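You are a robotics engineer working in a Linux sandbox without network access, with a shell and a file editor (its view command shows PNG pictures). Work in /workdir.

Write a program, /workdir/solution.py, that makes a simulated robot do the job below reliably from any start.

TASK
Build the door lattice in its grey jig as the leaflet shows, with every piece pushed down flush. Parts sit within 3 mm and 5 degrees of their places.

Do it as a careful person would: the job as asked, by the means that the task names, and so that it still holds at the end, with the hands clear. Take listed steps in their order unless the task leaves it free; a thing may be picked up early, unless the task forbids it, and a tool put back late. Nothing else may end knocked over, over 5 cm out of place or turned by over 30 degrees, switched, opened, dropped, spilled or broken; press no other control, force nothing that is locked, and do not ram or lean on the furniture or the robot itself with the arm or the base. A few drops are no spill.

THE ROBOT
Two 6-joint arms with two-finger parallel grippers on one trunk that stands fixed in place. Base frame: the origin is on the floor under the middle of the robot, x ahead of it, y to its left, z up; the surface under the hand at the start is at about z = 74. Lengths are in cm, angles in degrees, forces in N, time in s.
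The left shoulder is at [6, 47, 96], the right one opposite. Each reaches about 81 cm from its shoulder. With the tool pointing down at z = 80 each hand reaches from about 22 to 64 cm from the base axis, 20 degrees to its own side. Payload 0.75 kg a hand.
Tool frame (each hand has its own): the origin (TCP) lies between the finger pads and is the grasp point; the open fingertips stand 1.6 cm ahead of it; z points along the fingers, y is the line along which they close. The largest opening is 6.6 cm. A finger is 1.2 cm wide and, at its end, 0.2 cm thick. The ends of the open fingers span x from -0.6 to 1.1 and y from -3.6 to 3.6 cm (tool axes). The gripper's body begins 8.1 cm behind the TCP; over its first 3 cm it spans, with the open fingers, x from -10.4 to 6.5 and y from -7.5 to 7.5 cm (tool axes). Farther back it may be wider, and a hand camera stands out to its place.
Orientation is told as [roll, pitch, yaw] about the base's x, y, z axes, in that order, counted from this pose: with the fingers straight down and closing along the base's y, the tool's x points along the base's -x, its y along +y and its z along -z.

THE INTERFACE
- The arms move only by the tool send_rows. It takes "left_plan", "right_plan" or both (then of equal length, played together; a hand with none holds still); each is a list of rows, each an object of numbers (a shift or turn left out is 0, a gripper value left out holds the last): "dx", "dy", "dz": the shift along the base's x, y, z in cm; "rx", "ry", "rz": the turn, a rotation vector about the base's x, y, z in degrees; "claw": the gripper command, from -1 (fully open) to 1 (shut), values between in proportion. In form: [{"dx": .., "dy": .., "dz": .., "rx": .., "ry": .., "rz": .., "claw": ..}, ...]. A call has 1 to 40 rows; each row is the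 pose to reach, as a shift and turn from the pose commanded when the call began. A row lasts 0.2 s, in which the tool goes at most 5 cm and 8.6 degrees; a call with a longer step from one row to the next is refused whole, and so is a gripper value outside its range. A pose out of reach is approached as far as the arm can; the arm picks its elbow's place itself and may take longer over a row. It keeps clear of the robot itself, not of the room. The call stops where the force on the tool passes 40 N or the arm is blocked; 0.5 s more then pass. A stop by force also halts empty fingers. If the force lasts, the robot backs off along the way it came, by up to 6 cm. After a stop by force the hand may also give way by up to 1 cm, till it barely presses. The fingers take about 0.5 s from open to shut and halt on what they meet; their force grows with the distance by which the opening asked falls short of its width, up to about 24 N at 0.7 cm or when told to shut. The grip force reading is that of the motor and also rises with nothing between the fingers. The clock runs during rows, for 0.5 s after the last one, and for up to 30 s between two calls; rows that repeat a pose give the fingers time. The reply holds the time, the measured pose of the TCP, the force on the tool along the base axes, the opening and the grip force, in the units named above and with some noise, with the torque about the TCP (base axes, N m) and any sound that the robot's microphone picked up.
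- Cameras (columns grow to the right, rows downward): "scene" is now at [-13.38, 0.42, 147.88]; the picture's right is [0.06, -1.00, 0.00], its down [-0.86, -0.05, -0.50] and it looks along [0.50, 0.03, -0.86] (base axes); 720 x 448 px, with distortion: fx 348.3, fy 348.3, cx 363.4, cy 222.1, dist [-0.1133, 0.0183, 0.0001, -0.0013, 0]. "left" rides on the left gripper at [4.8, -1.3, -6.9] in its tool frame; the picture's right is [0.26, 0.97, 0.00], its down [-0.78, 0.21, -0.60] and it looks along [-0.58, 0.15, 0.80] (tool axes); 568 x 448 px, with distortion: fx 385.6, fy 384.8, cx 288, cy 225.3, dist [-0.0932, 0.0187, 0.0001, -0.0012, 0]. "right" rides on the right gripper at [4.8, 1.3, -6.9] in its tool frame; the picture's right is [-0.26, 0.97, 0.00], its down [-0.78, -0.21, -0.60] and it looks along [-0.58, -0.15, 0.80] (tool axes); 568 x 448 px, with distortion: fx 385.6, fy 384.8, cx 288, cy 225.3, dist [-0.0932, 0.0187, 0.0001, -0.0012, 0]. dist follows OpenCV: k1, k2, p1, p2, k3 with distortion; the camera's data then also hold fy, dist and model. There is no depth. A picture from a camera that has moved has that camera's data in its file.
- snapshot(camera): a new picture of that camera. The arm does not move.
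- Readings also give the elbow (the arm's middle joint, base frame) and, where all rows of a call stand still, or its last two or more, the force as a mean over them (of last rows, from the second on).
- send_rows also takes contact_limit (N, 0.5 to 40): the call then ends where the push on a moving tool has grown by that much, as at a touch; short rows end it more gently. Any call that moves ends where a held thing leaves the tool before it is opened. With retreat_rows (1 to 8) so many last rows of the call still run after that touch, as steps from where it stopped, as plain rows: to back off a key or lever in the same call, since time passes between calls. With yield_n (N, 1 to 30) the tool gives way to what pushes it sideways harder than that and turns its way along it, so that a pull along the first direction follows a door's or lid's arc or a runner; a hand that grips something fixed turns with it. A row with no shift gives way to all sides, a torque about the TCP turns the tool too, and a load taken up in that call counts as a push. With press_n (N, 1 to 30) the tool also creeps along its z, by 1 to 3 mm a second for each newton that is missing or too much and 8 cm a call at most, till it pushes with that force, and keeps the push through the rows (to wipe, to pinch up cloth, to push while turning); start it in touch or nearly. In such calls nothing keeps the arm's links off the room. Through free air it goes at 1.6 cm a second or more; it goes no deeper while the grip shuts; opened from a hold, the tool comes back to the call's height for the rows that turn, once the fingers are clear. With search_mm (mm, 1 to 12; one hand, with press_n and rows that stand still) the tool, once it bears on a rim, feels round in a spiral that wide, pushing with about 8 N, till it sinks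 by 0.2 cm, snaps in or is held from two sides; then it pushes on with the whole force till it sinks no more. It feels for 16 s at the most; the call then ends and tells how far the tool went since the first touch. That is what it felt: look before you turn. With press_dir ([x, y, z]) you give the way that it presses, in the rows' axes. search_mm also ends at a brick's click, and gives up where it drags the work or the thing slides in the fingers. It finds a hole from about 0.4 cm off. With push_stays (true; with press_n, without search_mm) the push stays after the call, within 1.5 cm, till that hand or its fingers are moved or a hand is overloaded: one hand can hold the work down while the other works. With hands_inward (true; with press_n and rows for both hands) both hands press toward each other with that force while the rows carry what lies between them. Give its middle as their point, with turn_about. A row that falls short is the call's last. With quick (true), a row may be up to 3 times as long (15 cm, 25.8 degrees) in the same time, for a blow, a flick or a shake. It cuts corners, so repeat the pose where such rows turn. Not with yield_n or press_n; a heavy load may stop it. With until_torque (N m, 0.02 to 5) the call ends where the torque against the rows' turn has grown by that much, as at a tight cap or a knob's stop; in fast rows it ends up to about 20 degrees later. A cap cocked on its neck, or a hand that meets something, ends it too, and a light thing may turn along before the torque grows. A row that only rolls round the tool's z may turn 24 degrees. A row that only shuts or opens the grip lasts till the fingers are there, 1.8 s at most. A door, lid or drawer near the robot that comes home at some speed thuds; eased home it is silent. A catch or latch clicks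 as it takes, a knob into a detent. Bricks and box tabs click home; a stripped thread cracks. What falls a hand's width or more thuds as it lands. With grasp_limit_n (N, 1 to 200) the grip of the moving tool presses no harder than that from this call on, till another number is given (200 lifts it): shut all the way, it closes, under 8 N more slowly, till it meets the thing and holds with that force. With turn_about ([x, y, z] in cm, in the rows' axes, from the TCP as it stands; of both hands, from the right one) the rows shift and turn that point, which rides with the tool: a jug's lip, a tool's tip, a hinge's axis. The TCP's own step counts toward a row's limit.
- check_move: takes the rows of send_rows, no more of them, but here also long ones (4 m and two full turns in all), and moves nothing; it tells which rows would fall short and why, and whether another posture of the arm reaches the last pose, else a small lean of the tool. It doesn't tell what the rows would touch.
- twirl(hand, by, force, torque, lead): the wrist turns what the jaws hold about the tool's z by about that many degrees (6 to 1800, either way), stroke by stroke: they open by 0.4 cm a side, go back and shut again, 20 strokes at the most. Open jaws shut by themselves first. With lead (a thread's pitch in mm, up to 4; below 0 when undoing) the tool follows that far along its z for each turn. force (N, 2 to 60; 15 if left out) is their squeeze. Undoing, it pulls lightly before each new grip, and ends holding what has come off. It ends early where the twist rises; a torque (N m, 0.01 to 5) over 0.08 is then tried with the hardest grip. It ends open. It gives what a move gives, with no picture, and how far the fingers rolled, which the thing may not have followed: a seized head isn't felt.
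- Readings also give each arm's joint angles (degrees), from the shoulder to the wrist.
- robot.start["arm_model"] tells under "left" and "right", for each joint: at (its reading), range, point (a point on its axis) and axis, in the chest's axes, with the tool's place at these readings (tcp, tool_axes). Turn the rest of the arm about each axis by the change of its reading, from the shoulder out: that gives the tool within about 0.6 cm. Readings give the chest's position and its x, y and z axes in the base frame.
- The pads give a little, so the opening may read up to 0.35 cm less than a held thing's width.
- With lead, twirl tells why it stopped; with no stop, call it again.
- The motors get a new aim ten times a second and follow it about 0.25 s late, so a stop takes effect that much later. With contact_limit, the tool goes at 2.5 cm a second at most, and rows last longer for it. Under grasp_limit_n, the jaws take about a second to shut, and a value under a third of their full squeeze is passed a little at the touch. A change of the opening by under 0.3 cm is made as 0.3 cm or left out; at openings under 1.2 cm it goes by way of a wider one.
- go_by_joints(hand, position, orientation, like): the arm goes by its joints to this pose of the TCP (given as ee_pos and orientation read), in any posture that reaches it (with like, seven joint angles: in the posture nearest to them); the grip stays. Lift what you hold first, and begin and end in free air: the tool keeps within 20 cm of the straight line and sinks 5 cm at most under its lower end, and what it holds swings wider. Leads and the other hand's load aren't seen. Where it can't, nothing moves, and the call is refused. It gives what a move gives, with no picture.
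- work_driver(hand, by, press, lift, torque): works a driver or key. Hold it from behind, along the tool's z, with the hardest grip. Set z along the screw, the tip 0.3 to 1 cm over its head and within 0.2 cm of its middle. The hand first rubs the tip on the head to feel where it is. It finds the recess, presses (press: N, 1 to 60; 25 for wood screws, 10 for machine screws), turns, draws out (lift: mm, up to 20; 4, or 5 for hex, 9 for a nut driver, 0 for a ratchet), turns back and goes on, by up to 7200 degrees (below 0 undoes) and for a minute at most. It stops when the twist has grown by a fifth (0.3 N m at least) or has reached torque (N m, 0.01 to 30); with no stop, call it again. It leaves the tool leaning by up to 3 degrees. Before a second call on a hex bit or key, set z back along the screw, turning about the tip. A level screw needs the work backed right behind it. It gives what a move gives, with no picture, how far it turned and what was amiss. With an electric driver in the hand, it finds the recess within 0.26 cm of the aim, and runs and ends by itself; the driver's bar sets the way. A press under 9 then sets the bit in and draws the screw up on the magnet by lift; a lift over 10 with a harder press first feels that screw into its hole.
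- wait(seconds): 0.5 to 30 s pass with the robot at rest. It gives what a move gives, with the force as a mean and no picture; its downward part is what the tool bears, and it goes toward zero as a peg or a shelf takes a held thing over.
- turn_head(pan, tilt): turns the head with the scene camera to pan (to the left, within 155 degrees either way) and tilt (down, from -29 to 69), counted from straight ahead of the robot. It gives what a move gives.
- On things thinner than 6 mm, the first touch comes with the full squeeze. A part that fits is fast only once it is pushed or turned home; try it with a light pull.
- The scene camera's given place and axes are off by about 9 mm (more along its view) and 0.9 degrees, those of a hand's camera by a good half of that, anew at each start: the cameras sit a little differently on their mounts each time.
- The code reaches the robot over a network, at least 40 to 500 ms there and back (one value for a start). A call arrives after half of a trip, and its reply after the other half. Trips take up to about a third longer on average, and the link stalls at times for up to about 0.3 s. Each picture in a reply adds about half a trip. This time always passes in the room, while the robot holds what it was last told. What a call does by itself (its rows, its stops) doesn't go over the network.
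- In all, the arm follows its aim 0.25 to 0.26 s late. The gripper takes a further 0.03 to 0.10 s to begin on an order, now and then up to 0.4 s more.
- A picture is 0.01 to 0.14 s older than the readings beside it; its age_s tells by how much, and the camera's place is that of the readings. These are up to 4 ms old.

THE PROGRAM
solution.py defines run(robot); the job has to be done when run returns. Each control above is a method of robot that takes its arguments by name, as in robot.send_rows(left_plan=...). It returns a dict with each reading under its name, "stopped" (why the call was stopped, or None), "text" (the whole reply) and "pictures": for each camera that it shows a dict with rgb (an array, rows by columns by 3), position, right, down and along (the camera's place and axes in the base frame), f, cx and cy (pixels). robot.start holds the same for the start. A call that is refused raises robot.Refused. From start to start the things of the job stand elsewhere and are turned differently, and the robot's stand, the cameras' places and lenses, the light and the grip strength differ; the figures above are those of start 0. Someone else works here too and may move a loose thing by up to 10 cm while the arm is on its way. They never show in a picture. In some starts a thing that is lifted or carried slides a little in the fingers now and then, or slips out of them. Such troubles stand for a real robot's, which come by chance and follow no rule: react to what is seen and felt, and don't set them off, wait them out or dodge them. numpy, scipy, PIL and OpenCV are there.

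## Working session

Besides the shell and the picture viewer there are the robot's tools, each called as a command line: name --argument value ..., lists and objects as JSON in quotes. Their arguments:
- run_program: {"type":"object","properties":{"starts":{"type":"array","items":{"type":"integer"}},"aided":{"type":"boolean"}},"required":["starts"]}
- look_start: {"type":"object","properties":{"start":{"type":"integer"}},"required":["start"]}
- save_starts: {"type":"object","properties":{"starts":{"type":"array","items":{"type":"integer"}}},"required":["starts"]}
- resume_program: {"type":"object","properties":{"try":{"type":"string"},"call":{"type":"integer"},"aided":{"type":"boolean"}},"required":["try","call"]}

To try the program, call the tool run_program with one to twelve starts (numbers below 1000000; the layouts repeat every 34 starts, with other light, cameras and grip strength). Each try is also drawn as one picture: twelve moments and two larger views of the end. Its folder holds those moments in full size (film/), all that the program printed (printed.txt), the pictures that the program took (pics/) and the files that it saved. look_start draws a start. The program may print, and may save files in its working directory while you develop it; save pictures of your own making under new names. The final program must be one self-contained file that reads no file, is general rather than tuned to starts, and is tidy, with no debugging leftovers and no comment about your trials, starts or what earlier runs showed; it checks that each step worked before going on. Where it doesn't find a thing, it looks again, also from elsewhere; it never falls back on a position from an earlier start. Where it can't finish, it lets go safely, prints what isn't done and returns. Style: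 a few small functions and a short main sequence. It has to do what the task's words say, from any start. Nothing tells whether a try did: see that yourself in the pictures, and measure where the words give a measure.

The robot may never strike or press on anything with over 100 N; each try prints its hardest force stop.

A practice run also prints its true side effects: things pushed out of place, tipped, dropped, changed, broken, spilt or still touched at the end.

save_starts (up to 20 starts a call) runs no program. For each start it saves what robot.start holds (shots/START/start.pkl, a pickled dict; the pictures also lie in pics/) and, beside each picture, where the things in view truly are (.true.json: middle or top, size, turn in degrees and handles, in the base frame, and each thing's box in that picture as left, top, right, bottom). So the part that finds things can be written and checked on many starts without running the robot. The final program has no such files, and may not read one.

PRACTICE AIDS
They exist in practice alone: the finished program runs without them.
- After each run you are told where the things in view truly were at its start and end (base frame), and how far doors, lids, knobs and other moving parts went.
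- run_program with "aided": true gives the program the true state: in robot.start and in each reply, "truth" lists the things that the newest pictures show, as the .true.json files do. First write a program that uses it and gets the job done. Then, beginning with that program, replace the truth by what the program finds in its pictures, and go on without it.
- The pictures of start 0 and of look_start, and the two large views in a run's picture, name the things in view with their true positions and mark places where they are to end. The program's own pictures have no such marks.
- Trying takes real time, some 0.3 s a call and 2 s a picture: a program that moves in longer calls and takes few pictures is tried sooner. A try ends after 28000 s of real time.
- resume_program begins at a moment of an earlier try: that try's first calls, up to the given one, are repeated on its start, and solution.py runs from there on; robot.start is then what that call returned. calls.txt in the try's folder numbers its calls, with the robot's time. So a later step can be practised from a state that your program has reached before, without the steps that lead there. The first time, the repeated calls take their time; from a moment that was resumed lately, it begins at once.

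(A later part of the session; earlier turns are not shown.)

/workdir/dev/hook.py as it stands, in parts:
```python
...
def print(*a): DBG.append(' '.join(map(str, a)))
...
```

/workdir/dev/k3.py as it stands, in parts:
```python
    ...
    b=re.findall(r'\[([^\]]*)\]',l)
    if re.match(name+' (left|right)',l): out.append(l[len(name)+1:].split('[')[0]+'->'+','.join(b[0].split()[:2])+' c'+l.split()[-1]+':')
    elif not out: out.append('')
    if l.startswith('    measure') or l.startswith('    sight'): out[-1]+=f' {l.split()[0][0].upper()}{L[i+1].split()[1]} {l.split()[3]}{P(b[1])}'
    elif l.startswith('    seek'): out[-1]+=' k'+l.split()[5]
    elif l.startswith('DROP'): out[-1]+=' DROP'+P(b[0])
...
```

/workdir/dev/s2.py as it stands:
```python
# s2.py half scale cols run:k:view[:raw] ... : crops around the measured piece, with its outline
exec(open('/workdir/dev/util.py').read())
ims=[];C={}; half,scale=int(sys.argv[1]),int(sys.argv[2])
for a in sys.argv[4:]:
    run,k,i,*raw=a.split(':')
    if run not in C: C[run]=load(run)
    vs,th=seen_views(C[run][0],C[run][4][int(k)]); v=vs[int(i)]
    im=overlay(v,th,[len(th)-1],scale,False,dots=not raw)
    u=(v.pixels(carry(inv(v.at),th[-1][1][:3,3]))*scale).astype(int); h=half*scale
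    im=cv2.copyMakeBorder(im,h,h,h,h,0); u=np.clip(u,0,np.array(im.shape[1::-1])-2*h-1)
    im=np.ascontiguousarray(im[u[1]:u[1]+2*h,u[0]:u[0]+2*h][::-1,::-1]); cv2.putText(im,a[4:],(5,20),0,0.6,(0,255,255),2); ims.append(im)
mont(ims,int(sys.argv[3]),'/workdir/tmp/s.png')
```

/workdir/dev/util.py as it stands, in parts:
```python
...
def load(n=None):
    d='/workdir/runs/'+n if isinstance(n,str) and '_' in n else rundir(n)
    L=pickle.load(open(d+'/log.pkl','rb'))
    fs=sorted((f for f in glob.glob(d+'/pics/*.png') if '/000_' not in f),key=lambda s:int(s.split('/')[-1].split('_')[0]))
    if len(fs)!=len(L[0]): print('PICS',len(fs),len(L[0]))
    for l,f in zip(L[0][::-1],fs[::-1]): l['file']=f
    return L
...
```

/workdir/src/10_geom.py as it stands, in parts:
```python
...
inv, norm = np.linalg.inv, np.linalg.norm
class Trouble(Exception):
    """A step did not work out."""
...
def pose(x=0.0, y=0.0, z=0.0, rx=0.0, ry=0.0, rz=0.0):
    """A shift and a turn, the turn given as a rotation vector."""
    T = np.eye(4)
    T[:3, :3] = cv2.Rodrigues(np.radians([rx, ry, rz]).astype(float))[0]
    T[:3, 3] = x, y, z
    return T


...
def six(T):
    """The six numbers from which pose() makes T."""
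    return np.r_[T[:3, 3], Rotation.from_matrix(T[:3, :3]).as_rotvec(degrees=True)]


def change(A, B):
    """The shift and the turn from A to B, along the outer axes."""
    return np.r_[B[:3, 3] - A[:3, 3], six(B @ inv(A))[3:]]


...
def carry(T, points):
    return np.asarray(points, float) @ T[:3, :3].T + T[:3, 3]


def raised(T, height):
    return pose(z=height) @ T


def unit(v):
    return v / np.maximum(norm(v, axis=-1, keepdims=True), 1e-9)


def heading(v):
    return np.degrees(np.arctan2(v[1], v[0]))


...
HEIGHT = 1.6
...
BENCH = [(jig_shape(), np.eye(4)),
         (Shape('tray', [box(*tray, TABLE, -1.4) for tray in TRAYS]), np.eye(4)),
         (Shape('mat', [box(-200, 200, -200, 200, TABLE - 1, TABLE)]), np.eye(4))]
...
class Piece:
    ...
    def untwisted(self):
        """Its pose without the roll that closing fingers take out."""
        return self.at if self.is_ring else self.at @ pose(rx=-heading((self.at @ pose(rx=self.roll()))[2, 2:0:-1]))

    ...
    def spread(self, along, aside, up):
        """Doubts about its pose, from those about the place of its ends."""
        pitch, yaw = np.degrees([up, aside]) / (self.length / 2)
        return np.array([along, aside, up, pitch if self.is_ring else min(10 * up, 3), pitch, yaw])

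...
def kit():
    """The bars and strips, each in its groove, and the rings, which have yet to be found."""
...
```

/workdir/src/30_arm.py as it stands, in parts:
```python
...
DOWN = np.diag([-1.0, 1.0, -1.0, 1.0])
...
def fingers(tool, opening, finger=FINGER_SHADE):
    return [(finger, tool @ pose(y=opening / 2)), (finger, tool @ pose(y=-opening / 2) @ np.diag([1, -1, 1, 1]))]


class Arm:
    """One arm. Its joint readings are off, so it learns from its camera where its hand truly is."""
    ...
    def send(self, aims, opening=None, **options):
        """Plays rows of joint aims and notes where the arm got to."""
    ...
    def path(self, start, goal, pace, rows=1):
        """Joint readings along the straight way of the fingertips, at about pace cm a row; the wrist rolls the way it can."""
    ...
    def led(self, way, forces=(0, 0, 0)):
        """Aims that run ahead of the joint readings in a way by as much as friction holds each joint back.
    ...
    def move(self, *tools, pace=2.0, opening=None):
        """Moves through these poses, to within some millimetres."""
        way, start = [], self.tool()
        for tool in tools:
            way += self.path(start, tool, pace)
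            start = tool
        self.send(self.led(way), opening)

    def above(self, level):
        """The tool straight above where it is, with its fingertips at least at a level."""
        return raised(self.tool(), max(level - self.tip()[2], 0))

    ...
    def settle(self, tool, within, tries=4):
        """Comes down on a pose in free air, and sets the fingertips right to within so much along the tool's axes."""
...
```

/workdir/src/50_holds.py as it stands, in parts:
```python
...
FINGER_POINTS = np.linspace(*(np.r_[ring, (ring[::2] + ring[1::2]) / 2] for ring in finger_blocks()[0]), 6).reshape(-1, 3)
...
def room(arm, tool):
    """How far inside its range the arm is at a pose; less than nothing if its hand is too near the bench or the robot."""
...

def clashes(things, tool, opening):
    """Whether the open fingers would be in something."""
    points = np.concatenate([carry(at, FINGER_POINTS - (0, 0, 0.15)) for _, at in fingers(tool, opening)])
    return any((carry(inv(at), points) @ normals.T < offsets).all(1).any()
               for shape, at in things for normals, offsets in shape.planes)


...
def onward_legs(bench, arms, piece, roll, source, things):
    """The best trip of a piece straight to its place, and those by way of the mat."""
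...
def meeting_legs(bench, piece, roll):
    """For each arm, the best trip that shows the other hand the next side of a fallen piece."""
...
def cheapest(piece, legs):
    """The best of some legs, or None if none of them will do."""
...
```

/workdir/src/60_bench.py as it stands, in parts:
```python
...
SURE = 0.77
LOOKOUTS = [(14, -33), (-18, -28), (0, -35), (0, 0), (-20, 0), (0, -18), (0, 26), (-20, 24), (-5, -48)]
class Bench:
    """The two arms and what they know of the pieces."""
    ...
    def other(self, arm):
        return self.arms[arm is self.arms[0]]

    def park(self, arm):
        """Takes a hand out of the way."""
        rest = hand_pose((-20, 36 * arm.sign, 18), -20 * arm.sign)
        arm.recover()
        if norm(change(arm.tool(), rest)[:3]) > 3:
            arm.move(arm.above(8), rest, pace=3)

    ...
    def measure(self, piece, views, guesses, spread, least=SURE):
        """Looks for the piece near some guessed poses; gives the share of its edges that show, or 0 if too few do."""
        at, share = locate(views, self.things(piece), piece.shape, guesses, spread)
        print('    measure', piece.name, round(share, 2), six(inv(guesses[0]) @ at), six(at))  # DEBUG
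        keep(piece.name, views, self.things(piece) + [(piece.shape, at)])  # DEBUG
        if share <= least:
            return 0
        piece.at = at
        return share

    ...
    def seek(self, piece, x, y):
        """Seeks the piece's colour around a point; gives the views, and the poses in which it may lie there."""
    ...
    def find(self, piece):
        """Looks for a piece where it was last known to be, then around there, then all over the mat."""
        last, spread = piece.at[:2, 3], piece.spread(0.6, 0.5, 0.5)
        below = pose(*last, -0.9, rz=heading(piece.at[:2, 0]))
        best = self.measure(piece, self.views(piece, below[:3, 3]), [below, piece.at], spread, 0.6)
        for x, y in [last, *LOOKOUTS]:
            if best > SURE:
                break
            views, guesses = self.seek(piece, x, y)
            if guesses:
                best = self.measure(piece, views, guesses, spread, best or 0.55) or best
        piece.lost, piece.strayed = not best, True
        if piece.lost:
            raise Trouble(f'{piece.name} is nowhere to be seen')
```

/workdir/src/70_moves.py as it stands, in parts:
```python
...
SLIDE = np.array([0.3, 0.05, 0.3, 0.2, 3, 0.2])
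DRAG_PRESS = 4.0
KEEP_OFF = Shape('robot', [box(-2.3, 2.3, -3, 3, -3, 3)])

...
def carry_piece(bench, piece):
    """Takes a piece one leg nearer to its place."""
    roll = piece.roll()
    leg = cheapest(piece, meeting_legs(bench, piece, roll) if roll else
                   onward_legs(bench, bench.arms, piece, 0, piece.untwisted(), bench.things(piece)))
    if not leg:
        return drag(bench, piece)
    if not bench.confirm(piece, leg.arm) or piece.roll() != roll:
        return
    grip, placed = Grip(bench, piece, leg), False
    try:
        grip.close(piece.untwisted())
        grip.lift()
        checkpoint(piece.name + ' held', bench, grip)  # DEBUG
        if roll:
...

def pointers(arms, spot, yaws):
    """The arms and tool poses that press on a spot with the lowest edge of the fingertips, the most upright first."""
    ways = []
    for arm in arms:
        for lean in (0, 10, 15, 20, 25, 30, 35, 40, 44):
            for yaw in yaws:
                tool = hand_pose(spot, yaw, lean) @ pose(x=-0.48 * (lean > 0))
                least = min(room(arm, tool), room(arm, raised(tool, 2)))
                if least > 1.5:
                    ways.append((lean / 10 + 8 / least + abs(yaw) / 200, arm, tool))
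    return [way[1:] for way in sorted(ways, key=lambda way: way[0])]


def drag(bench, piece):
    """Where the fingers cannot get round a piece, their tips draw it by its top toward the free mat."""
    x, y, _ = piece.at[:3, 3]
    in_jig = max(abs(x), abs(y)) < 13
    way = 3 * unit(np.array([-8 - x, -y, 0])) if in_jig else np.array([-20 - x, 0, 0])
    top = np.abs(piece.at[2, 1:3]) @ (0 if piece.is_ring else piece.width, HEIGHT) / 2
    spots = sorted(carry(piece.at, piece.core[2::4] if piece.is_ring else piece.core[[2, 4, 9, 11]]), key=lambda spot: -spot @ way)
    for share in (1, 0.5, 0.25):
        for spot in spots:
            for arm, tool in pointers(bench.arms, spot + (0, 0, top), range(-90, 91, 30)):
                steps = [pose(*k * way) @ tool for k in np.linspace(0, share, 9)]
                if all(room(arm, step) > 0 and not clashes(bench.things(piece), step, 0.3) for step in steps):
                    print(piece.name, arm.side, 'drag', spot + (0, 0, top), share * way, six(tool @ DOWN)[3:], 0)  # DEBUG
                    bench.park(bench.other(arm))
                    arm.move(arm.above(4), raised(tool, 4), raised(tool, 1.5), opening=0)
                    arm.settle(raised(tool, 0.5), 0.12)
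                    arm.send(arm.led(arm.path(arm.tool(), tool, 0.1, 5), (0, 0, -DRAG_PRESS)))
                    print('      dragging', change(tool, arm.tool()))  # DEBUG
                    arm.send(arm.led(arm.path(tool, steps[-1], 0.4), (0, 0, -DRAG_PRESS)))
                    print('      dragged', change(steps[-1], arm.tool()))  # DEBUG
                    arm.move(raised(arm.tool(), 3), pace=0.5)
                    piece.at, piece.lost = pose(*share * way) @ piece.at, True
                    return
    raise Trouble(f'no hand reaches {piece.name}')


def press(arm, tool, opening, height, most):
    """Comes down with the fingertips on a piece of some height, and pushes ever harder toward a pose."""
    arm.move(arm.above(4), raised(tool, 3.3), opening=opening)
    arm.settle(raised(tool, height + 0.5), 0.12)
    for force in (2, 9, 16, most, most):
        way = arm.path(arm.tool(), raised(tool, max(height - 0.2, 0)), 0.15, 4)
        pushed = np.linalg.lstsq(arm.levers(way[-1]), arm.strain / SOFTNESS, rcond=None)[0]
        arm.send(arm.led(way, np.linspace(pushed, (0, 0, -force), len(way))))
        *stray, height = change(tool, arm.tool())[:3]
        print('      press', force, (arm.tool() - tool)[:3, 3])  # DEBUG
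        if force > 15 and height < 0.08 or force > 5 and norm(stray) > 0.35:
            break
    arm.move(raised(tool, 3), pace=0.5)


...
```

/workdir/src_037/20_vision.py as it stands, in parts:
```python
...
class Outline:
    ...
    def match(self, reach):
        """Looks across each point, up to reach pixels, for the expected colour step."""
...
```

```bash
cd /workdir && python3 - <<'E'
s=open('dev/k3.py').read()
s=s.replace("""    if re.match(name+' (left|right)',l): out.append""","""    if re.match(name+' (left|right) drag',l): out.append('DRAG '+l.split()[2][0]+' '+re.sub(' +',' ',' | '.join(b)))
    elif re.match(name+' (left|right)',l): out.append""")
s=s.replace("    elif l.startswith('    seek')","    elif l.startswith('      drag'): out[-1]+=' d'+re.sub(' +',' ',' '.join(b[0].split()[:3]))\n    elif l.startswith('    thread'): out[-1]+=' TH'+l.split()[3]+' '+' '.join(b[0].split()[:3])\n    elif l.startswith('    seek')")
open('dev/k3.py','w').write(s)
E
for s in 1 3 5; do for p in 2 1 4 3 5 8; do python3 dev/k3.py 038_start$s "strip $p" 4 | cut -c1-330; done; done
```

```text
== 038_start1 strip 2
right (0, 2.2, 0.3, 90, 41) ->-5.,8. c15.4: M0 0.96(-7.7,-21.2,-1.00 y0 p-0 r0) TH0.99 0.06 0.01 -0.02 g3.78 DROP(-3.7,-13.4,3.08 y8 p-0 r-0) T: is not in the fingers M2 0.39(-3.8,-12.9,-0.88 y3 p-3 r-2) k0.49 M3 0.99(-4.0,-14.5,-1.84 y6 p0 r-90)
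DRAG r  -6.73 -14.76 -1.6 | -16.05 0. 0. | 0. 0. 0. d-0.07 -0.01 0.02 d0.01 -0.13 -0.18 M4 0.0(-20.0,-14.5,-1.04 y8 p1 r-0) k0.6 k0.49 M5 0.96(-4.6,-14.5,-1.81 y6 p0 r-91)
DRAG r  -7.39 -14.79 -1.56 | -15.39 0. 0. | 0. 0. 0. d-0.17 -0.08 -0.03 d-0.04 -0.11 -0.15 M6 0.0(-20.2,-14.4,-1.06 y5 p0 r-0) k0.61 k0.49 M7 0.91(-5.2,-14.5,-1.81 y6 p0 r-90)
DRAG r  -8. -14.82 -1.56 | -14.78 0. 0. | 0. 0. 0. d-0.13 -0.09 -0.03 d0.02 -0.06 -0.1 M8 0.0(-20.1,-14.4,-1.06 y7 p2 r0) k0.6 k0.49 M9 0.91(-5.7,-14.5,-1.81 y6 p0 r-90)
== 038_start1 strip 1
right (0, 2.2, 0.4, 90, 30) ->-8.,8. c13.6: M18 0.92(-7.7,-17.6,-1.00 y-0 p0 r0) TH0.81 0.04 0.03 0.01 g3.78 DROP(-4.9,-13.8,3.05 y11 p-0 r0) T: is not in the fingers M20 0.41(-4.7,-13.3,-0.46 y2 p-2 r-4) k0.9 M21 0.5(-9.4,-15.3,-1.30 y5 p8 r89) k0.25 k0.99 k0.91 M22 0.55(-9.4,-15.3,-1.35 y5 p8 r91) k0.6 k0.9 M23 0.55(-9.4,-15.3
right (-90, 2.7, 0.0, 180, 0) ->-19.,0. c2.6: M28 0.46(-9.4,-15.3,-1.27 y5 p9 r90) g0.0 T: is not in the fingers M29 0.57(-9.3,-15.2,-1.44 y6 p6 r89) k0.89 M30 0.93(-4.5,-15.6,-1.52 y1 p-2 r-80)
DRAG r  -7.33 -15.65 -1.03 | -15.46 0. 0. | 0. 0. 0. d-0.24 -0.14 -0.23 d-0.01 -0.19 -0.05 M31 0.0(-20.2,-15.6,-0.87 y-0 p-3 r-0) k0.69 k0.85 M32 0.78(-4.7,-15.6,-1.49 y3 p1 r-45)
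DRAG r  -7.43 -15.72 -0.81 | -15.35 0. 0. | 0. 0. 0. d-0.37 -0.1 -0.4 d0.02 -0.22 -0.14 M33 0.0(-19.9,-15.4,-0.86 y4 p-1 r-0) k0.69 k0.83 M34 0.71(-5.1,-15.2,-1.76 y2 p0 r178) k0.25 k0.98 k0.85 M35 0.79(-4.7,-15.5,-1.44 y4 p2 r-47)
== 038_start1 strip 4
right (0, 2.2, 0.2, 90, 10) ->-5.,-1. c11.7: M50 0.94(-7.7,-28.4,-1.00 y-0 p0 r-0) TH0.98 0.04 0.02 -0.04 g3.78 DROP(1.7,-15.1,3.04 y-10 p-0 r-0) T: is not in the fingers M52 0.53(1.2,-15.7,2.21 y0 p0 r-3) k0.93 k0.94 M53 0.97(-4.8,-15.5,-1.56 y2 p-2 r-79)
DRAG r  -7.6 -15.6 -1.08 | -15.19 0. 0. | 0. 0. 0. d-0.07 0. -0.13 d0.06 -0.19 -0.14 M54 0.0(-20.2,-15.6,-1.01 y-0 p-2 r-0) k0.67 k0.87 M55 0.79(-5.0,-15.6,-1.49 y4 p2 r133)
DRAG r  -7.74 -15.82 -0.87 | -15.04 0. 0. | 0. 0. 0. d-0.22 -0.09 -0.3 d0.01 -0.11 -0.15 M56 0.0(-20.3,-15.3,-0.79 y3 p-1 r-0) k0.68 k0.85 M57 0.72(-5.4,-15.2,-1.79 y1 p-0 r179) k0.25 k0.98 k0.92 M58 0.69(-5.3,-15.2,-1.77 y1 p-0 r176) k0.6 k0.94 M59 0.74(-5.0,-15.6,-1.43 y4 p2 r133) k0.49 k0.93 M60 0.73(-5.0,-15.7,-1.51 y4 p2 r1
right (-90, -1.4, 0.0, 180, 0) ->-19.,0. c2.1: M65 0.2(-5.0,-15.5,-1.11 y-0 p-1 r133) M66 0.73(-5.0,-15.5,-1.35 y3 p1 r132) k0.93 M67 0.73(-5.0,-15.8,-1.66 y0 p-1 r137) k0.25 k0.98 k0.92 M68 0.69(-5.1,-15.2,-1.78 y2 p-0 r-2) k0.6 k0.94 M69 0.72(-5.0,-15.5,-1.36 y3 p1 r-47) k0.49 k0.93 M70 0.71(-5.0,-15.6,-1.45 y3 p1 r-47) k0.55 
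== 038_start1 strip 3
right (0, 2.2, 0.0, 90, 0) ->-8.,-1. c11.4: M105 0.95(-7.7,-24.8,-1.00 y0 p-0 r0) TH0.96 0.04 -0. -0.02 g3.78 DROP(-5.8,-18.4,3.08 y-27 p-0 r-0) T: is not in the fingers M107 0.37(-6.6,-18.5,-1.72 y-39 p0 r2) k0.98 M108 0.89(-7.5,-18.5,-1.15 y-39 p0 r90)
right (-90, -1.4, 0.0, 180, 0) ->-19.,0. c1.8: M109 0.86(-7.5,-18.5,-1.16 y-39 p0 r90) g1.48 S110 0.97(-19.0,0.1,3.17 y-180 p0 r45)
left (0, 2.7, 0.0, 180, 0) ->-20.,0. c6.6: g0.39 S111 0.81(-20.1,0.2,2.61 y90 p1 r-0)
right (0, 1.0, 0.0, 180, 10) ->-8.,-1. c1.7: M112 1.0(-20.0,-0.1,-1.30 y90 p0 r-0) g0.39 S113 0.71(-8.1,-1.2,2.91 y-91 p0 r0)
== 038_start1 strip 5
right (0, 0.0, 0.0, 0, 10) ->-5.,-10. c1.4: M114 0.88(4.3,-17.6,-1.00 y0 p0 r0) g0.43 DROP(-13.9,-3.5,3.17 y80 p0 r-0) T: is not in the fingers M115 0.42(-14.3,-2.7,-1.84 y80 p-9 r-1) k0.96 M116 0.99(-14.4,-2.6,-1.86 y89 p0 r89)
DRAG r -14.4 -5.42 -1.6 | -5.64 0. 0. | 0. 0. 0. d-0.19 -0.1 0.03 d0. -0.24 -0.17 M117 0.0(-20.0,-2.6,-0.86 y89 p-2 r-0) k0.95 k0.96 M118 1.0(-14.9,-2.7,-1.87 y-91 p-0 r-90)
DRAG r -14.93 -5.45 -1.61 | -5.12 0. 0. | 0. 0. 0. d-0.16 -0.08 0.06 d-0.01 -0.3 -0.22 M119 0.0(-19.9,-2.6,-0.78 y-89 p1 r-0) k0.95 M120 0.99(-15.3,-2.7,-1.87 y-91 p-0 r-89)
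DRAG r -15.34 -5.49 -1.61 | -4.73 0. 0. | 0. 0. 0. d-0.06 0.02 0.05 d0.03 -0.23 -0.22 M121 0.2(-18.7,-3.5,-0.03 y-89 p-4 r-1) k0.95 M122 0.98(-15.7,-2.8,-1.87 y88 p0 r89)
== 038_start1 strip 8
right (0, 0.0, 0.0, 180, 0) ->-8.,-10. c1.0: M131 0.94(4.3,-28.4,-1.00 y-0 p0 r-0) g0.43 DROP(1.8,-13.8,2.95 y4 p0 r-0) T: is not in the fingers M132 0.52(1.2,-15.5,2.22 y0 p-0 r-1) k0.93 M133 0.62(1.5,-15.3,-1.51 y2 p-4 r179) k0.58 k0.96 M134 0.66(1.5,-15.7,-1.82 y3 p-3 r46) k0.97 k0.88 M135 0.47(-2.7,-15.6,-1.21 y-0 p2 r136) k
right (180, -1.4, 0.0, 0, 10) ->-19.,0. c2.1: M142 0.4(1.6,-15.3,-1.52 y2 p-4 r-180) M143 0.63(1.5,-15.3,-1.51 y2 p-4 r179) k0.94 M144 0.67(1.5,-15.7,-1.82 y3 p-3 r45) k0.56 k0.94 M145 0.64(1.5,-15.3,-1.50 y2 p-4 r179) k0.97 k0.88 M146 0.51(-2.7,-15.4,-1.16 y-2 p2 r135) k0.56 k0.93 M147 0.76(1.5,-15.7,-1.83 y3 p-3 r45) k0.68 k0.
DRAG r  -1.3 -15.88 -0.93 | -21.48 0. 0. | 0. 0. 0. d-0.21 -0.08 -0.01 d-0.03 -0.13 -0.19 M152 0.0(-20.2,-15.7,-1.16 y3 p-2 r0) k0.66 k0.82 M153 0.58(1.0,-15.2,-1.55 y1 p-4 r177) k0.56 k0.94 M154 0.67(1.1,-15.7,-1.93 y3 p-2 r46) k0.97 k0.84 M155 0.53(-3.3,-15.1,-1.63 y-1 p3 r-0) k0.55 k0.92 M156 0.61(1.0,-15.2,-1.54 y1 p-4 r177)
DRAG r  -1.11 -15.6 -1.04 | -21.67 0. 0. | 0. 0. 0. d-0.03 -0.08 0.16 d-0. -0.15 -0.17 M161 0.0(-20.2,-15.3,-0.93 y2 p-3 r0) k0.67 k0.96 M162 0.83(0.9,-15.9,-1.01 y-3 p0 r98)
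== 038_start3 strip 2
right (0, 2.2, 0.3, 90, 44) ->-5.,8. c15.8: M0 0.95(-7.7,-21.2,-1.00 y-0 p-0 r-0) TH0.97 -0.1 -0.02 0.06 g3.8 DROP(-0.2,-14.2,3.03 y0 p-0 r-0) T: is not in the fingers M2 0.48(-0.8,-15.7,2.27 y-0 p0 r-0) k0.85 M3 0.98(-1.2,-15.3,-1.85 y-5 p0 r90)
DRAG r  -3.96 -15.04 -1.6 | -18.82 0. 0. | 0. 0. 0. d0.03 -0. 0.06 d0.01 -0.01 -0.17 M4 0.0(-19.9,-15.4,-0.75 y-6 p-0 r0) k0.53 k0.86 M5 0.98(-2.3,-15.3,-1.85 y-5 p0 r91)
DRAG r  -5.11 -15.06 -1.59 | -17.67 0. 0. | 0. 0. 0. d-0.12 -0.11 0.05 d-0.09 0.03 -0.18 M6 0.0(-20.0,-15.7,-0.94 y-6 p-0 r-0) k0.56 k0.91 M7 0.98(-3.1,-15.4,-1.84 y1 p0 r91)
DRAG r  -5.91 -15.45 -1.59 | -16.88 0. 0. | 0. 0. 0. d0.02 -0.19 0.05 d-0.07 0.01 -0.23 M8 0.0(-20.1,-15.4,-0.91 y3 p-0 r-0) k0.63 k0.9 M9 0.99(-4.1,-15.5,-1.84 y1 p0 r92)
== 038_start3 strip 1
right (0, 2.2, 0.4, 90, 34) ->-8.,8. c13.9: M18 0.95(-7.7,-17.6,-1.00 y0 p0 r-0) TH0.71 -0.06 -0.04 0.05 g3.8 DROP(-7.9,-14.6,2.86 y-1 p-0 r-0) T: is not in the fingers M20 0.28(-7.0,-15.7,1.84 y-4 p4 r-1) k0.94 M21 0.81(-7.8,-15.2,-1.35 y-6 p0 r90)
DRAG r -10.54 -14.9 -1.09 | -12.23 0. 0. | 0. 0. 0. d-0.07 -0.04 0.03 d-0.12 -0.08 -0.17 M22 0.45(-18.1,-14.9,-1.35 y-5 p-0 r90) k0.99 M23 0.75(-16.3,-15.1,-1.35 y-5 p-0 r90) k0.25 k0.85 k0.99 M24 0.75(-16.2,-15.1,-1.35 y-5 p-0 r90) k0.61 k0.99 M25 0.76(-16.2,-15.1,-1.36 y-5 p-0 r90) k0.3 k0.95 k0.99 M26 0.75(-16.2,-15.1,-1.35 y
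right (-90, -1.4, 0.0, 180, 0) ->-19.,0. c2.1: M28 0.7(-16.3,-15.1,-1.35 y-5 p-0 r90) g1.51 S29 0.97(-19.2,0.1,2.85 y180 p0 r45)
left (0, 2.7, 0.0, 180, 0) ->-8.,8. c2.2: g0.39 S30 0.8(-7.9,8.0,2.88 y90 p0 r-0)
== 038_start3 strip 4
right (0, 2.2, 0.2, 90, 10) ->-5.,-1. c11.7: M31 0.93(-7.7,-28.4,-1.00 y-0 p0 r0) TH0.96 -0.05 -0.05 0.02 g3.8 DROP(1.0,-14.1,3.11 y-13 p0 r0) T: is not in the fingers M33 0.42(0.3,-15.0,-0.97 y-1 p-1 r3) k0.71 k0.95 M34 0.96(-15.3,-15.0,-1.85 y-4 p0 r91)
right (-90, -1.4, 0.0, 180, 0) ->-19.,0. c2.1: M35 0.92(-15.3,-15.0,-1.85 y-4 p0 r90) g1.51 S36 0.98(-19.1,0.1,2.89 y179 p-0 r45)
left (0, 2.7, 0.0, 180, 0) ->-20.,0. c7.1: g0.39 S37 0.83(-20.1,0.2,2.91 y90 p1 r0)
right (0, 1.4, 0.0, 180, 10) ->-5.,-1. c2.1: M38 0.99(-20.0,-0.1,-1.30 y90 p0 r-0) g0.39 S39 0.8(-5.0,-1.3,2.58 y-91 p0 r0)
== 038_start3 strip 3
right (0, 2.2, 0.0, 90, 0) ->-8.,-1. c11.5: M40 0.93(-7.7,-24.8,-1.00 y-0 p0 r-0) TH0.94 -0.04 -0.04 -0.01 g3.8 DROP(-4.4,-13.4,2.92 y169 p0 r0) T: is not in the fingers M42 0.12(-4.5,-12.8,-0.83 y178 p-1 r0) k0.85 M43 0.81(-4.6,-15.3,-2.08 y-4 p1 r45)
DRAG r  -7.42 -15.16 -1.36 | -15.36 0. 0. | 0. 0. 0. d-0.18 -0.05 -0.02 d-0.04 -0.03 -0.12 M44 0.0(-20.2,-15.4,-0.86 y-3 p1 r0) k0.61 k0.91 M45 0.8(-5.2,-15.4,-2.05 y-2 p0 r-135)
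DRAG r  -7.94 -15.35 -1.32 | -14.84 0. 0. | 0. 0. 0. d-0.17 -0.04 -0.08 d-0.08 -0.17 -0.18 M46 0.0(-19.8,-15.4,-0.80 y-1 p0 r0) k0.7 k0.96 M47 0.81(-5.3,-15.6,-1.63 y-0 p3 r91)
DRAG r  -8.11 -15.58 -1.52 | -14.67 0. 0. | 0. 0. 0. d-0.1 -0.06 -0.03 d-0.11 -0.04 -0.22 M48 0.0(-19.7,-15.9,-0.99 y-0 p1 r0) k0.71 k0.92 M49 0.85(-5.9,-15.6,-1.87 y0 p0 r90)
== 038_start3 strip 5
right (0, 0.0, 0.0, 0, 10) ->-5.,-10. c1.3: M58 0.64(4.3,-17.6,-1.00 y0 p0 r0) M59 0.98(4.3,-17.6,-1.00 y0 p0 r-2)
right (0, 0.0, 0.0, 180, 10) ->-5.,-10. c1.3: M60 0.75(4.3,-17.6,-1.00 y0 p0 r-2) g0.44 DROP(-14.6,-0.0,2.93 y-71 p0 r-0) T: is not in the fingers M61 0.29(-14.6,-0.5,-2.09 y-73 p-9 r2) k0.96 M62 0.94(-14.8,-0.7,-1.85 y-83 p-0 r-90)
DRAG r -15.18 2.05 -1.59 | -5.16 0. 0. | 0. 0. 0. d0.05 0.02 0.03 d-0.01 -0.14 -0.48 M63 0.0(-20.2,-0.7,-0.89 y-84 p-1 r-0) k0.95 M64 0.94(-15.4,-0.8,-1.84 y-83 p-0 r-90)
right (90, -2.7, 0.0, 180, 0) ->-19.,0. c3.0: M65 0.99(-15.4,-0.8,-1.87 y-83 p-0 r-90) g1.51 S66 0.91(-18.9,0.4,3.15 y0 p-0 r-44)
== 038_start3 strip 8
right (0, 0.0, 0.0, 0, 0) ->-8.,-10. c1.0: M70 0.94(4.3,-28.4,-1.00 y-0 p-0 r-0) g0.44 DROP(-5.8,-13.9,3.14 y12 p0 r0) T: is not in the fingers M71 0.23(-5.6,-14.2,-1.08 y13 p4 r-1) k0.93 M72 0.46(-10.3,-15.7,-1.51 y-4 p6 r-89) k0.6 k0.9 M73 0.42(-4.8,-14.8,-0.60 y1 p-4 r89) k0.97 k0.93 M74 0.47(-10.6,-15.7,-1.57 y-4 p6 r-90) k0
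right (90, 2.0, 0.0, 0, 0) ->-19.,0. c2.2: M81 0.42(-3.1,-11.5,0.14 y-78 p6 r-90) M82 0.76(-3.5,-9.9,0.04 y-84 p10 r-91) k0.9 M83 0.42(-4.9,-14.6,-0.52 y2 p-3 r134) k0.6 k0.89 M84 0.43(-4.9,-14.8,-0.62 y2 p-4 r88) k0.97 k0.93 M85 0.5(-10.3,-15.7,-1.54 y-4 p5 r-90) k0.65 k0.93 M86 0.48(-10.3,-15.7,-1.57 y-4 p5 r-90) k0.93 k0.9 M8
right (90, 2.7, 0.0, 0, 0) ->-19.,0. c2.5: M91 0.61(-3.6,-9.8,0.03 y-81 p8 r-87) g0.0 T: is not in the fingers M92 0.87(-2.0,-10.3,0.11 y-77 p11 r-92)
right (90, 2.7, 0.0, 0, 0) ->-19.,0. c3.3: M93 0.78(-2.0,-10.3,0.10 y-77 p11 r-92) g1.48 S94 0.97(-19.1,0.1,2.88 y0 p-0 r-45)
== 038_start5 strip 2
right (0, 2.2, 0.3, 90, 41) ->-5.,8. c15.2: M0 0.96(-7.7,-21.2,-1.00 y-0 p0 r-0) TH0.98 0.01 0.05 0.03 g3.78 DROP(-3.8,-13.4,3.07 y8 p-0 r-0) T: is not in the fingers M2 0.28(-3.4,-13.1,-0.85 y-2 p-1 r-3) k0.88 M3 0.59(-5.1,-16.4,-0.99 y-4 p1 r47) k0.6 k0.81 M4 0.62(-5.4,-16.9,-0.77 y-4 p2 r-45) k0.65 k0.81 M5 0.59(-4.8,-16.6,-1
right (-90, 1.4, 0.0, 180, 0) ->-19.,0. c2.3: M10 0.52(-5.0,-16.4,-0.91 y-4 p1 r45) g0.0 T: is not in the fingers M11 0.98(-4.8,-15.5,-1.86 y-0 p0 r91)
DRAG r  -7.56 -15.54 -1.6 | -15.23 0. 0. | 0. 0. 0. d-0.07 -0.02 -0.01 d0.01 -0.03 -0.14 M12 0.0(-20.1,-15.7,-0.87 y-2 p-0 r0) k0.68 k0.83 M13 0.96(-9.1,-15.2,-1.83 y-1 p0 r90)
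DRAG r -11.91 -15.2 -1.58 | -10.88 0. 0. | 0. 0. 0. d-0.17 -0.15 -0.03 d0.05 -0.08 -0.1 M14 0.17(-17.9,-15.2,-1.86 y1 p0 r89) k0.76 k0.84 M15 0.94(-11.3,-15.2,-1.84 y-1 p0 r90)
== 038_start5 strip 1
right (0, 2.2, 0.4, 90, 30) ->-8.,8. c13.5: M21 0.28(-7.8,-18.1,-1.01 y1 p0 r-0) M22 0.47(-8.1,-18.0,-1.21 y1 p0 r-1) k0.95 M23 0.92(-7.7,-18.1,-1.16 y1 p0 r89)
DRAG r -10.49 -18.19 -0.91 | -12.3 0. 0. | 0. 0. 0. d-0.12 -0.02 -0.01 d0.03 -0.05 -0.02 M24 0.08(-17.9,-18.3,-1.09 y2 p-1 r89) k0.61 k0.96 M25 0.95(-10.8,-18.1,-1.15 y1 p-0 r89)
DRAG r -13.61 -18.15 -0.89 | -9.18 0. 0. | 0. 0. 0. d-0.12 -0.08 -0.14 d0.04 -0.08 -0.08 M26 0.15(-17.6,-18.1,-1.12 y0 p-1 r89) k0.86 k0.96 M27 0.94(-11.4,-18.2,-1.15 y-1 p-0 r89)
DRAG r -14.2 -18.15 -0.89 | -8.59 0. 0. | 0. 0. 0. d-0.15 -0.17 -0.28 d0.1 -0.07 -0.02 M28 0.13(-18.2,-18.1,-1.18 y-1 p0 r89) k0.9 k0.96 M29 0.94(-11.7,-18.3,-1.15 y-2 p-0 r89)
== 038_start5 strip 4
right (0, 2.2, 0.2, 90, 10) ->-5.,-1. c11.6: M38 0.95(-7.7,-28.4,-1.00 y-0 p-0 r-0) TH0.96 0.02 0.02 -0.03 g3.78 DROP(1.6,-15.1,3.04 y-9 p-0 r-0) T: is not in the fingers M40 0.98(1.4,-14.2,-1.28 y7 p1 r1)
DRAG r  -1.34 -14.54 -0.5 | -21.43 0. 0. | 0. 0. 0. d0.07 0.1 0.04 d0.06 -0.11 -0.11 M41 0.07(-19.7,-14.8,0.54 y1 p4 r-2) k0.68 k0.96 M42 0.94(-12.1,-18.3,-1.15 y-2 p-0 r89)
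right (-90, -1.4, 0.0, 180, 0) ->-19.,0. c2.2: M43 0.99(-12.1,-18.3,-1.15 y-2 p-0 r89) g1.48 S44 0.92(-19.1,-0.0,3.06 y179 p1 r45)
left (0, 2.7, 0.0, 180, 0) ->-20.,0. c6.7: g0.38 S45 0.86(-20.2,0.0,2.83 y90 p0 r-0)
== 038_start5 strip 3
right (0, 2.2, 0.0, 90, 0) ->-8.,-1. c11.3: M48 0.95(-7.7,-24.8,-1.00 y-0 p0 r0) TH0.92 -0.01 0.01 0.04 g3.78 DROP(-5.7,-18.4,3.04 y-27 p0 r-0) T: is not in the fingers M50 0.46(-5.8,-17.0,-1.70 y-28 p0 r2) k0.98 M51 0.93(-5.5,-16.6,-1.16 y-28 p0 r-90)
right (90, 1.4, 0.0, 0, 0) ->-19.,0. c1.6: M52 0.98(-5.5,-16.6,-1.16 y-28 p0 r-90) g1.5 S53 0.95(-19.0,0.2,3.21 y-0 p-0 r-45)
left (0, 2.7, 0.0, 180, 0) ->-20.,0. c6.5: g0.38 S54 0.89(-20.2,0.0,2.85 y90 p0 r-1)
right (0, 1.0, 0.0, 180, 10) ->-8.,-1. c1.6: M55 1.0(-20.0,-0.1,-1.30 y90 p0 r-0) g0.41 S56 0.76(-8.0,-1.3,2.75 y-90 p0 r0)
== 038_start5 strip 5
right (0, 0.0, 0.0, 180, 10) ->-5.,-10. c1.3: M57 0.67(4.3,-17.6,-1.00 y-0 p-0 r0) M58 0.96(4.3,-17.6,-1.01 y0 p-0 r-2)
right (0, 0.0, 0.0, 0, 10) ->-5.,-10. c1.3: M59 0.68(4.3,-17.6,-1.01 y-0 p0 r-2) g0.43 DROP(-13.9,-3.5,3.03 y81 p-0 r0) T: is not in the fingers M60 0.34(-13.5,-3.2,-0.46 y86 p-4 r8) k0.93 M61 0.99(-16.7,-3.4,-1.28 y-79 p-0 r-178)
right (180, 1.4, 0.0, 0, 0) ->-19.,0. c2.0: M62 0.99(-16.7,-3.4,-1.29 y-79 p-0 r-178) g0.41 S63 0.9(-18.8,0.1,3.13 y-0 p0 r-136)
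left (90, -2.7, 0.0, 0, 0) ->-20.,0. c1.9: g1.49 S64 0.84(-20.2,0.1,2.69 y-91 p-0 r-90)
== 038_start5 strip 8
right (0, 0.0, 0.0, 0, 0) ->-8.,-10. c0.9: M70 0.95(4.3,-28.4,-1.00 y-0 p0 r0) g0.43 DROP(1.9,-13.8,3.13 y-177 p0 r0) T: is not in the fingers M71 0.62(0.6,-14.7,-1.51 y178 p1 r1) k0.88 M72 0.65(0.1,-15.3,-1.84 y-4 p0 r90) k0.52 k0.9 M73 0.69(0.1,-15.3,-1.94 y-3 p-1 r51) k0.72 k0.89 M74 0.68(0.7,-14.5,-1.24 y-1 p-3 r46) k0.46 k0
left (90, -1.4, 0.0, 180, 0) ->-19.,0. c2.1: M79 0.89(-5.4,28.1,-1.05 y0 p0 r-45) g1.1 T: is not in the fingers M80 0.87(-5.3,27.8,-1.00 y-0 p0 r-88)
left (90, 1.4, 0.0, 180, 0) ->-19.,0. c2.2: M81 0.51(-5.2,27.8,-0.95 y0 p0 r-87) g1.13 T: is not in the fingers M82 0.33(-5.4,27.8,-0.25 y-0 p0 r-90) k0.55 k0.49 M83 0.86(-4.1,27.2,-0.25 y-5 p2 r45)
left (-90, 1.4, 0.0, 0, 0) ->-19.,0. c1.1: M84 0.04(-4.0,27.2,-0.17 y-5 p2 r45) M85 0.52(-3.9,27.3,-0.15 y-6 p3 r45) k0.54 k0.48 M86 0.92(-4.0,27.2,-0.29 y-6 p2 r44)
```

```bash
cd /workdir && python3 dev/s2.py 70 3 4 038_start1:21:0 038_start1:21:1 038_start1:32:0 038_start1:32:1 038_start1:133:0 038_start1:133:1 038_start3:72:0 038_start3:72:1 038_start5:3:0 038_start5:3:1 038_start5:79:0 038_start3:23:1
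```

```text
(no output)
```

View /workdir/tmp/s.png

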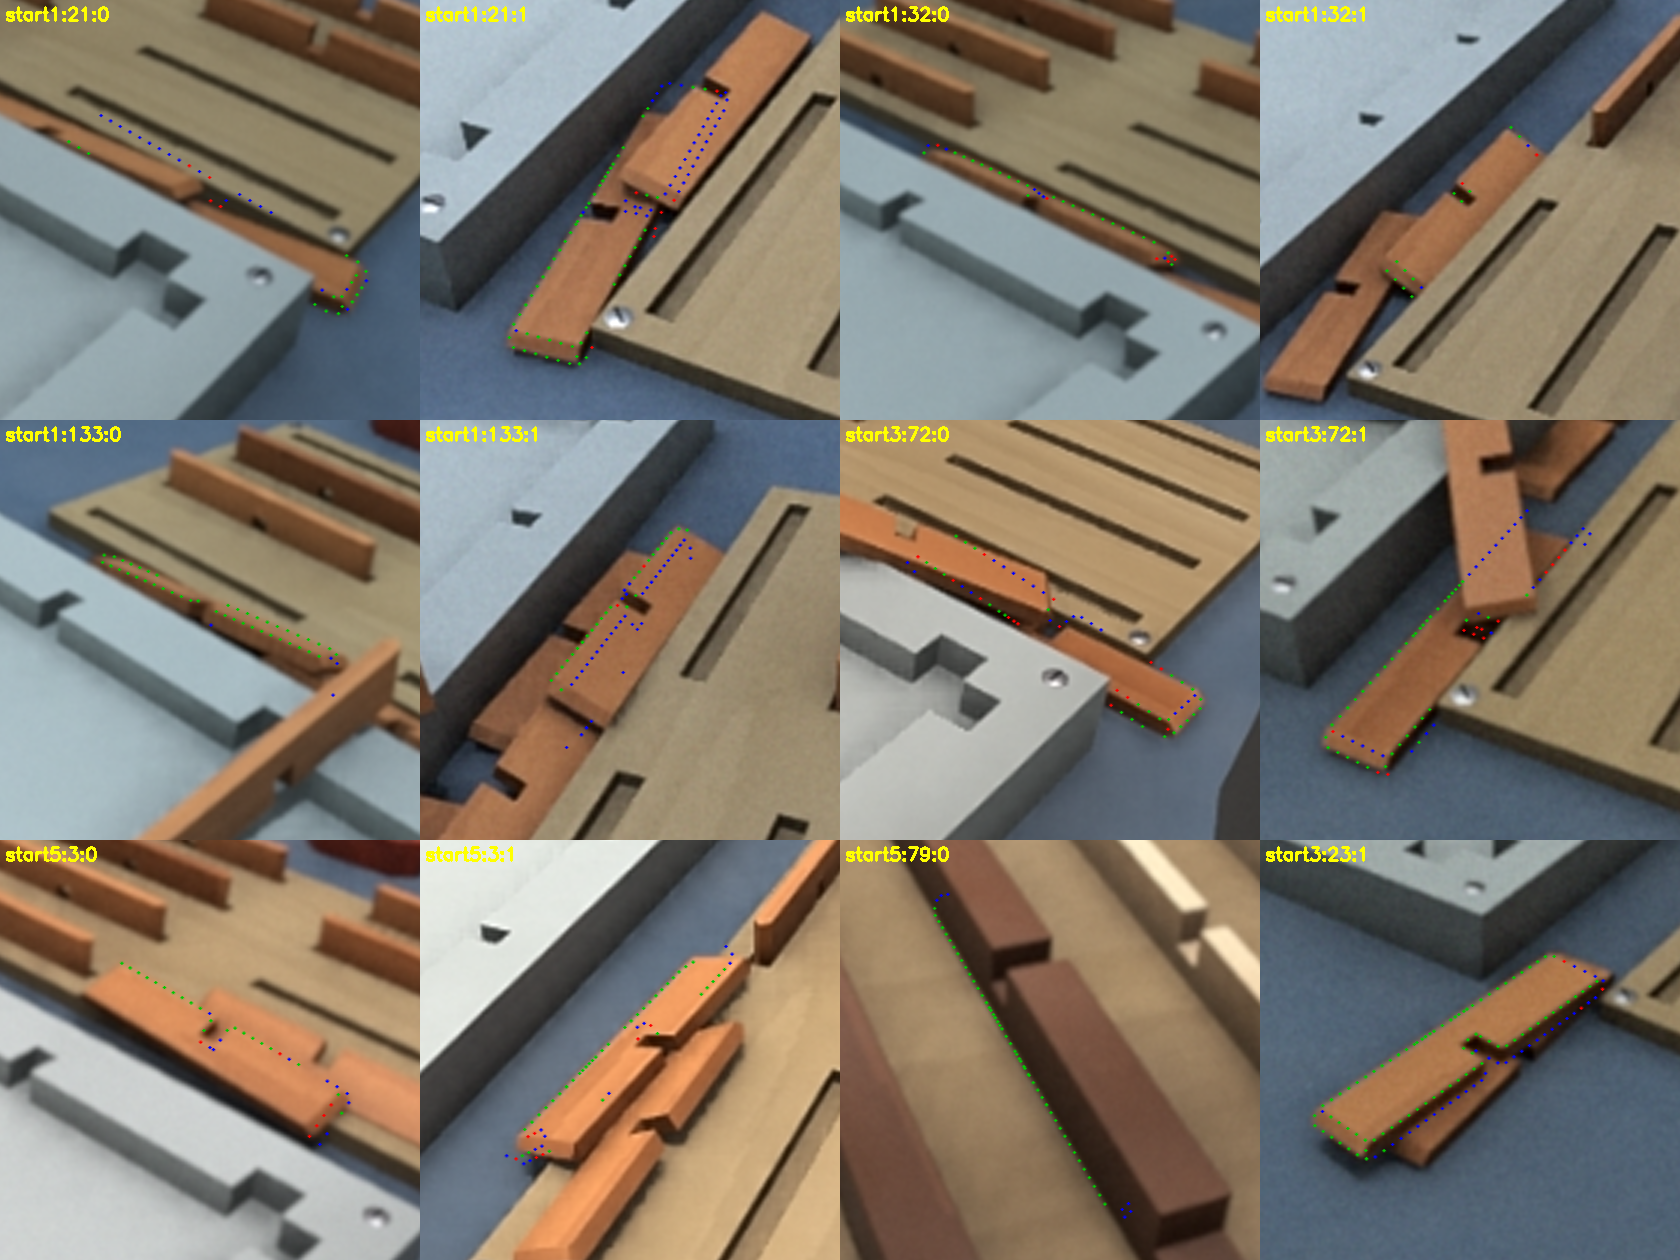

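```bash
cd /workdir && python3 - <<'E'
def sub(f,a,b,n=1):
    s=open(f).read(); assert s.count(a)>=1,(f,a); assert n!=1 or s.count(a)==1,(f,a,s.count(a)); open(f,'w').write(s.replace(a,b))
G,A,H,B,M,N='src/10_geom.py','src/30_arm.py','src/50_holds.py','src/60_bench.py','src/70_moves.py','src/80_main.py'
s=open(M).read(); i=s.index('def drag('); j=s.index('def press(')
s=s[:i]+'''def shoves(piece):
    """Spots behind the ends of a piece, each with a way that leads along it and, as far as may be, toward the free mat."""
    middle, half = piece.at[:3, 3], np.abs(piece.at[2, 1:3]) @ (piece.width, HEIGHT) / 2
    for end in sorted(carry(piece.at, piece.ends), key=lambda end: -end[0]):
        axis = heading(end - middle)
        back = pose(*end, rz=axis - np.clip(axis, -35, 35))
        is_free = abs(axis) < 35 and np.abs(middle[:2]).max() > 13 and middle[0] > -16
        for length in (middle[0] + 21, 5) if is_free else (5, 3):
            for up in np.arange(0.1 - half, half - 0.1, 0.3):
                for aside in (0, 0.35, -0.35, 0.7, -0.7):
                    yield carry(back, (1.3, aside, up)), -length * back[:3, 0]


def shove(bench, piece):
    """Where the fingers cannot get round a piece, their tips shove it to a better spot."""
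    for spot, way in shoves(piece):
        for arm, tool in pointers(bench.arms, spot, range(-90, 91, 30), heading(way) + 90)[:12]:
            steps = [pose(*share * way) @ tool for share in np.linspace(0, 1, int(norm(way)) + 2)]
            if all(room(arm, step) > 0 and not clashes(bench.things(piece), step, 0.3) for step in steps):
                print(piece.name, arm.side, 'drag', spot, way, six(tool @ DOWN)[3:], 0)  # DEBUG
                bench.park(bench.other(arm))
                arm.move(arm.above(4), raised(tool, 4.5 - spot[2]), raised(tool, 2.5), opening=0)
                arm.settle(raised(tool, 1), 0.15)
                arm.move(tool, pace=0.2)
                print('      dragging', change(tool, arm.tool()))  # DEBUG
                arm.send(arm.led(arm.path(tool, steps[-1], 0.4)), contact_limit=20)
                print('      dragged', change(steps[-1], arm.tool()))  # DEBUG
                arm.move(pose(*-0.5 * unit(way)) @ raised(arm.tool(), 3), pace=0.5)
                piece.at, piece.lost = pose(*way - unit(way)) @ piece.at, True
                return
    raise Trouble(f'no hand reaches {piece.name}')


'''+s[j:]
open(M,'w').write(s)
sub(M,"DRAG_PRESS = 4.0\n","")
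sub(M,"return drag(bench, piece)","return shove(bench, piece)")
sub(M,"def pointers(arms, spot, yaws):","def pointers(arms, spot, yaws, best_yaw=0):")
sub(M,"abs(yaw) / 200, arm, tool","abs((yaw - best_yaw + 90) % 180 - 90) / 200, arm, tool")
sub(H,'''def clashes(things, tool, opening):
    """Whether the open fingers would be in something."""
    points = np.concatenate([carry(at, FINGER_POINTS - (0, 0, 0.15)) for _, at in fingers(tool, opening)])
    return any((carry(inv(at), points) @ normals.T < offsets).all(1).any()
               for shape, at in things for normals, offsets in shape.planes)
''','''def inside(things, points, margin=0.0):
    """Which of the points lie in any of the things."""
    found = np.zeros(len(points), bool)
    for shape, at in things:
        local = carry(inv(at), points)
        for normals, offsets in shape.planes:
            found |= (local @ normals.T < offsets + margin).all(1)
    return found


def clashes(things, tool, opening):
    """Whether the open fingers would be in something."""
    return inside(things, np.concatenate([carry(at, FINGER_POINTS - (0, 0, 0.15)) for _, at in fingers(tool, opening)])).any()
''')
sub(B,"        if share <= least:\n","        if share <= least or inside(self.things(piece)[len(BENCH):], carry(at, piece.core), 0.1).mean() > 0.5:\n")
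sub(B,'''        last, spread = piece.at[:2, 3], piece.spread(0.6, 0.5, 0.5)
        below = pose(*last, -0.9, rz=heading(piece.at[:2, 0]))
        best = self.measure(piece, self.views(piece, below[:3, 3]), [below, piece.at], spread, 0.6)
        for x, y in [last, *LOOKOUTS]:
            if best > SURE:
                break
            views, guesses = self.seek(piece, x, y)
            if guesses:
                best = self.measure(piece, views, guesses, spread, best or 0.55) or best
''','''        last, spread = piece.at[:2, 3], piece.spread(0.6, 0.5, 0.5)
        below = pose(*last, -0.9, rz=heading(piece.at[:2, 0]))
        best = self.measure(piece, self.views(piece, below[:3, 3]), [below, piece.at], spread, 0.65)
        for x, y in [last, *LOOKOUTS] if best < SURE else ():
            views, guesses = self.seek(piece, x, y)
            if guesses:
                best = self.measure(piece, views, guesses, spread + (0, 0, 0, 6, 0, 0), best or 0.55) or best
            if best:
                break
''')
E
cat > dev/t1.py <<'E'
# shove planning for awkward poses
exec(open('/workdir/dev/util.py').read())
L=load('038_start3'); S=pickle.loads(L[5]['cal'])
b=Bench.__new__(Bench); b.arms=[]; b.pieces=kit(); b.park=lambda a:None
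class Done(Exception): pass
def stop(*a,**k): raise Done
for d in S['arms']:
    a=Arm.__new__(Arm); vars(a).update(d); a.move=stop; b.arms.append(a)
for p in b.pieces[:8]: p.at=p.place
for k,(x,y,z,yaw,pitch,roll) in [(9,(-4,-14.5,-1.84,6,0,-90)),(9,(-4,-14.02,-1.85,0,0,90)),(9,(-4.6,-15.3,-1.7,-4,0,45)),(9,(-4.5,-15.6,-1.52,1,0,-70)),(9,(6,-14.3,-1.85,0,0,90)),(9,(1.4,-14.2,-1.3,7,0,0)),(9,(-14.1,-2.6,-1.85,89,0,89)),(9,(-14.8,-.7,-1.85,-83,0,89)),(9,(-7,-18.7,-1.15,0,0,89)),(8,(7.4,5.5,.95,-45,0,90)),(8,(7.4,5.5,.95,90,0,90)),(5,(0,14.4,-1.8,0,0,90)),(5,(-14.1,0,-1.8,90,0,90)),(16,(-5,-15.8,-1.0,0,0,8))]:
    p=b.pieces[k]; old=p.at; p.at=pose(x,y,z,rz=yaw)@pose(ry=pitch)@pose(rx=roll); t=time.time(); print('--',p.name,x,y,yaw,roll)
    r=p.roll(); leg=cheapest(p, meeting_legs(b,p,r) if r else onward_legs(b,b.arms,p,0,p.untwisted(),b.things(p)))
    t1=time.time()
    try: leg or shove(b,p)
    except Done: pass
    except Trouble as e: print(e)
    print('     ',round(t1-t,1),round(time.time()-t1,1)); p.at=old
E
python3 dev/t1.py
```

```text
-- strip 2 -4 -14.5 6 -90
strip 2 right drag [  1.46 -14.06  -1.99] [-17.  -0.  -0.] [ 15.69 -15.69  89.  ] 0
      0.1 0.1
-- strip 2 -4 -14.02 0 90
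strip 2 right drag [  1.48 -14.37  -2.  ] [-17.  -0.  -0.] [ 7.85 -7.85 89.75] 0
      0.1 0.2
-- strip 2 -4.6 -15.3 -4 45
strip 2 right drag [  0.87 -15.59  -2.04] [-16.4  -0.   -0. ] [  0.   0. -90.] 0
      0.1 0.4
-- strip 2 -4.5 -15.6 1 -70
strip 2 right drag [  0.98 -15.53  -1.93] [-16.5  -0.   -0. ] [  0.   0. -90.] 0
      0.1 0.1
-- strip 2 6 -14.3 0 90
strip 2 right drag [ 11.48 -14.65  -1.7 ] [-27.  -0.  -0.] [  0. -35.   0.] 0
      0.1 0.8
-- strip 2 1.4 -14.2 7 0
strip 2 right (0, 2.2, -0.4, -90, 25) [ 6.6 -6.6 -0.1] 12.8
      1.5 0.0
-- strip 2 -14.1 -2.6 89 89
no hand reaches strip 2
      0.1 2.9
-- strip 2 -14.8 -0.7 -83 89
strip 2 left drag [-14.7    4.6   -2.01] [-2.35 -4.41 -0.  ] [ 0.  0. 90.] 0
      0.1 1.5
-- strip 2 -7 -18.7 0 89
strip 2 right (-90, -1.4, 0.0, 180, 0) [-19.   0.   3.] 2.1
      0.1 0.0
-- strip 1 7.4 5.5 -45 90
strip 1 left drag [4.22 9.74 0.8 ] [ 0.87 -4.92 -0.  ] [-20.91 -36.22 -57.45] 0
      0.1 1.3
-- strip 1 7.4 5.5 90 90
strip 1 left drag [ 8.15 10.75  0.8 ] [-2.87 -4.1  -0.  ] [-10.47 -39.07 -28.76] 0
      0.1 0.1
-- bar 6 0 14.4 0 90
bar 6 left drag [-12.66  15.43  -1.7 ] [ 2.46 -1.72 -0.  ] [ 7.85 -7.85 89.75] 0
      0.1 2.8
-- bar 6 -14.1 0 90 90
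no hand reaches bar 6
      0.2 3.0
-- ring 1 -5 -15.8 0 8
ring 1 right (0, 0, 0, 90, 0) [-20.    0.   -1.3] 8.5
      0.9 0.0
```

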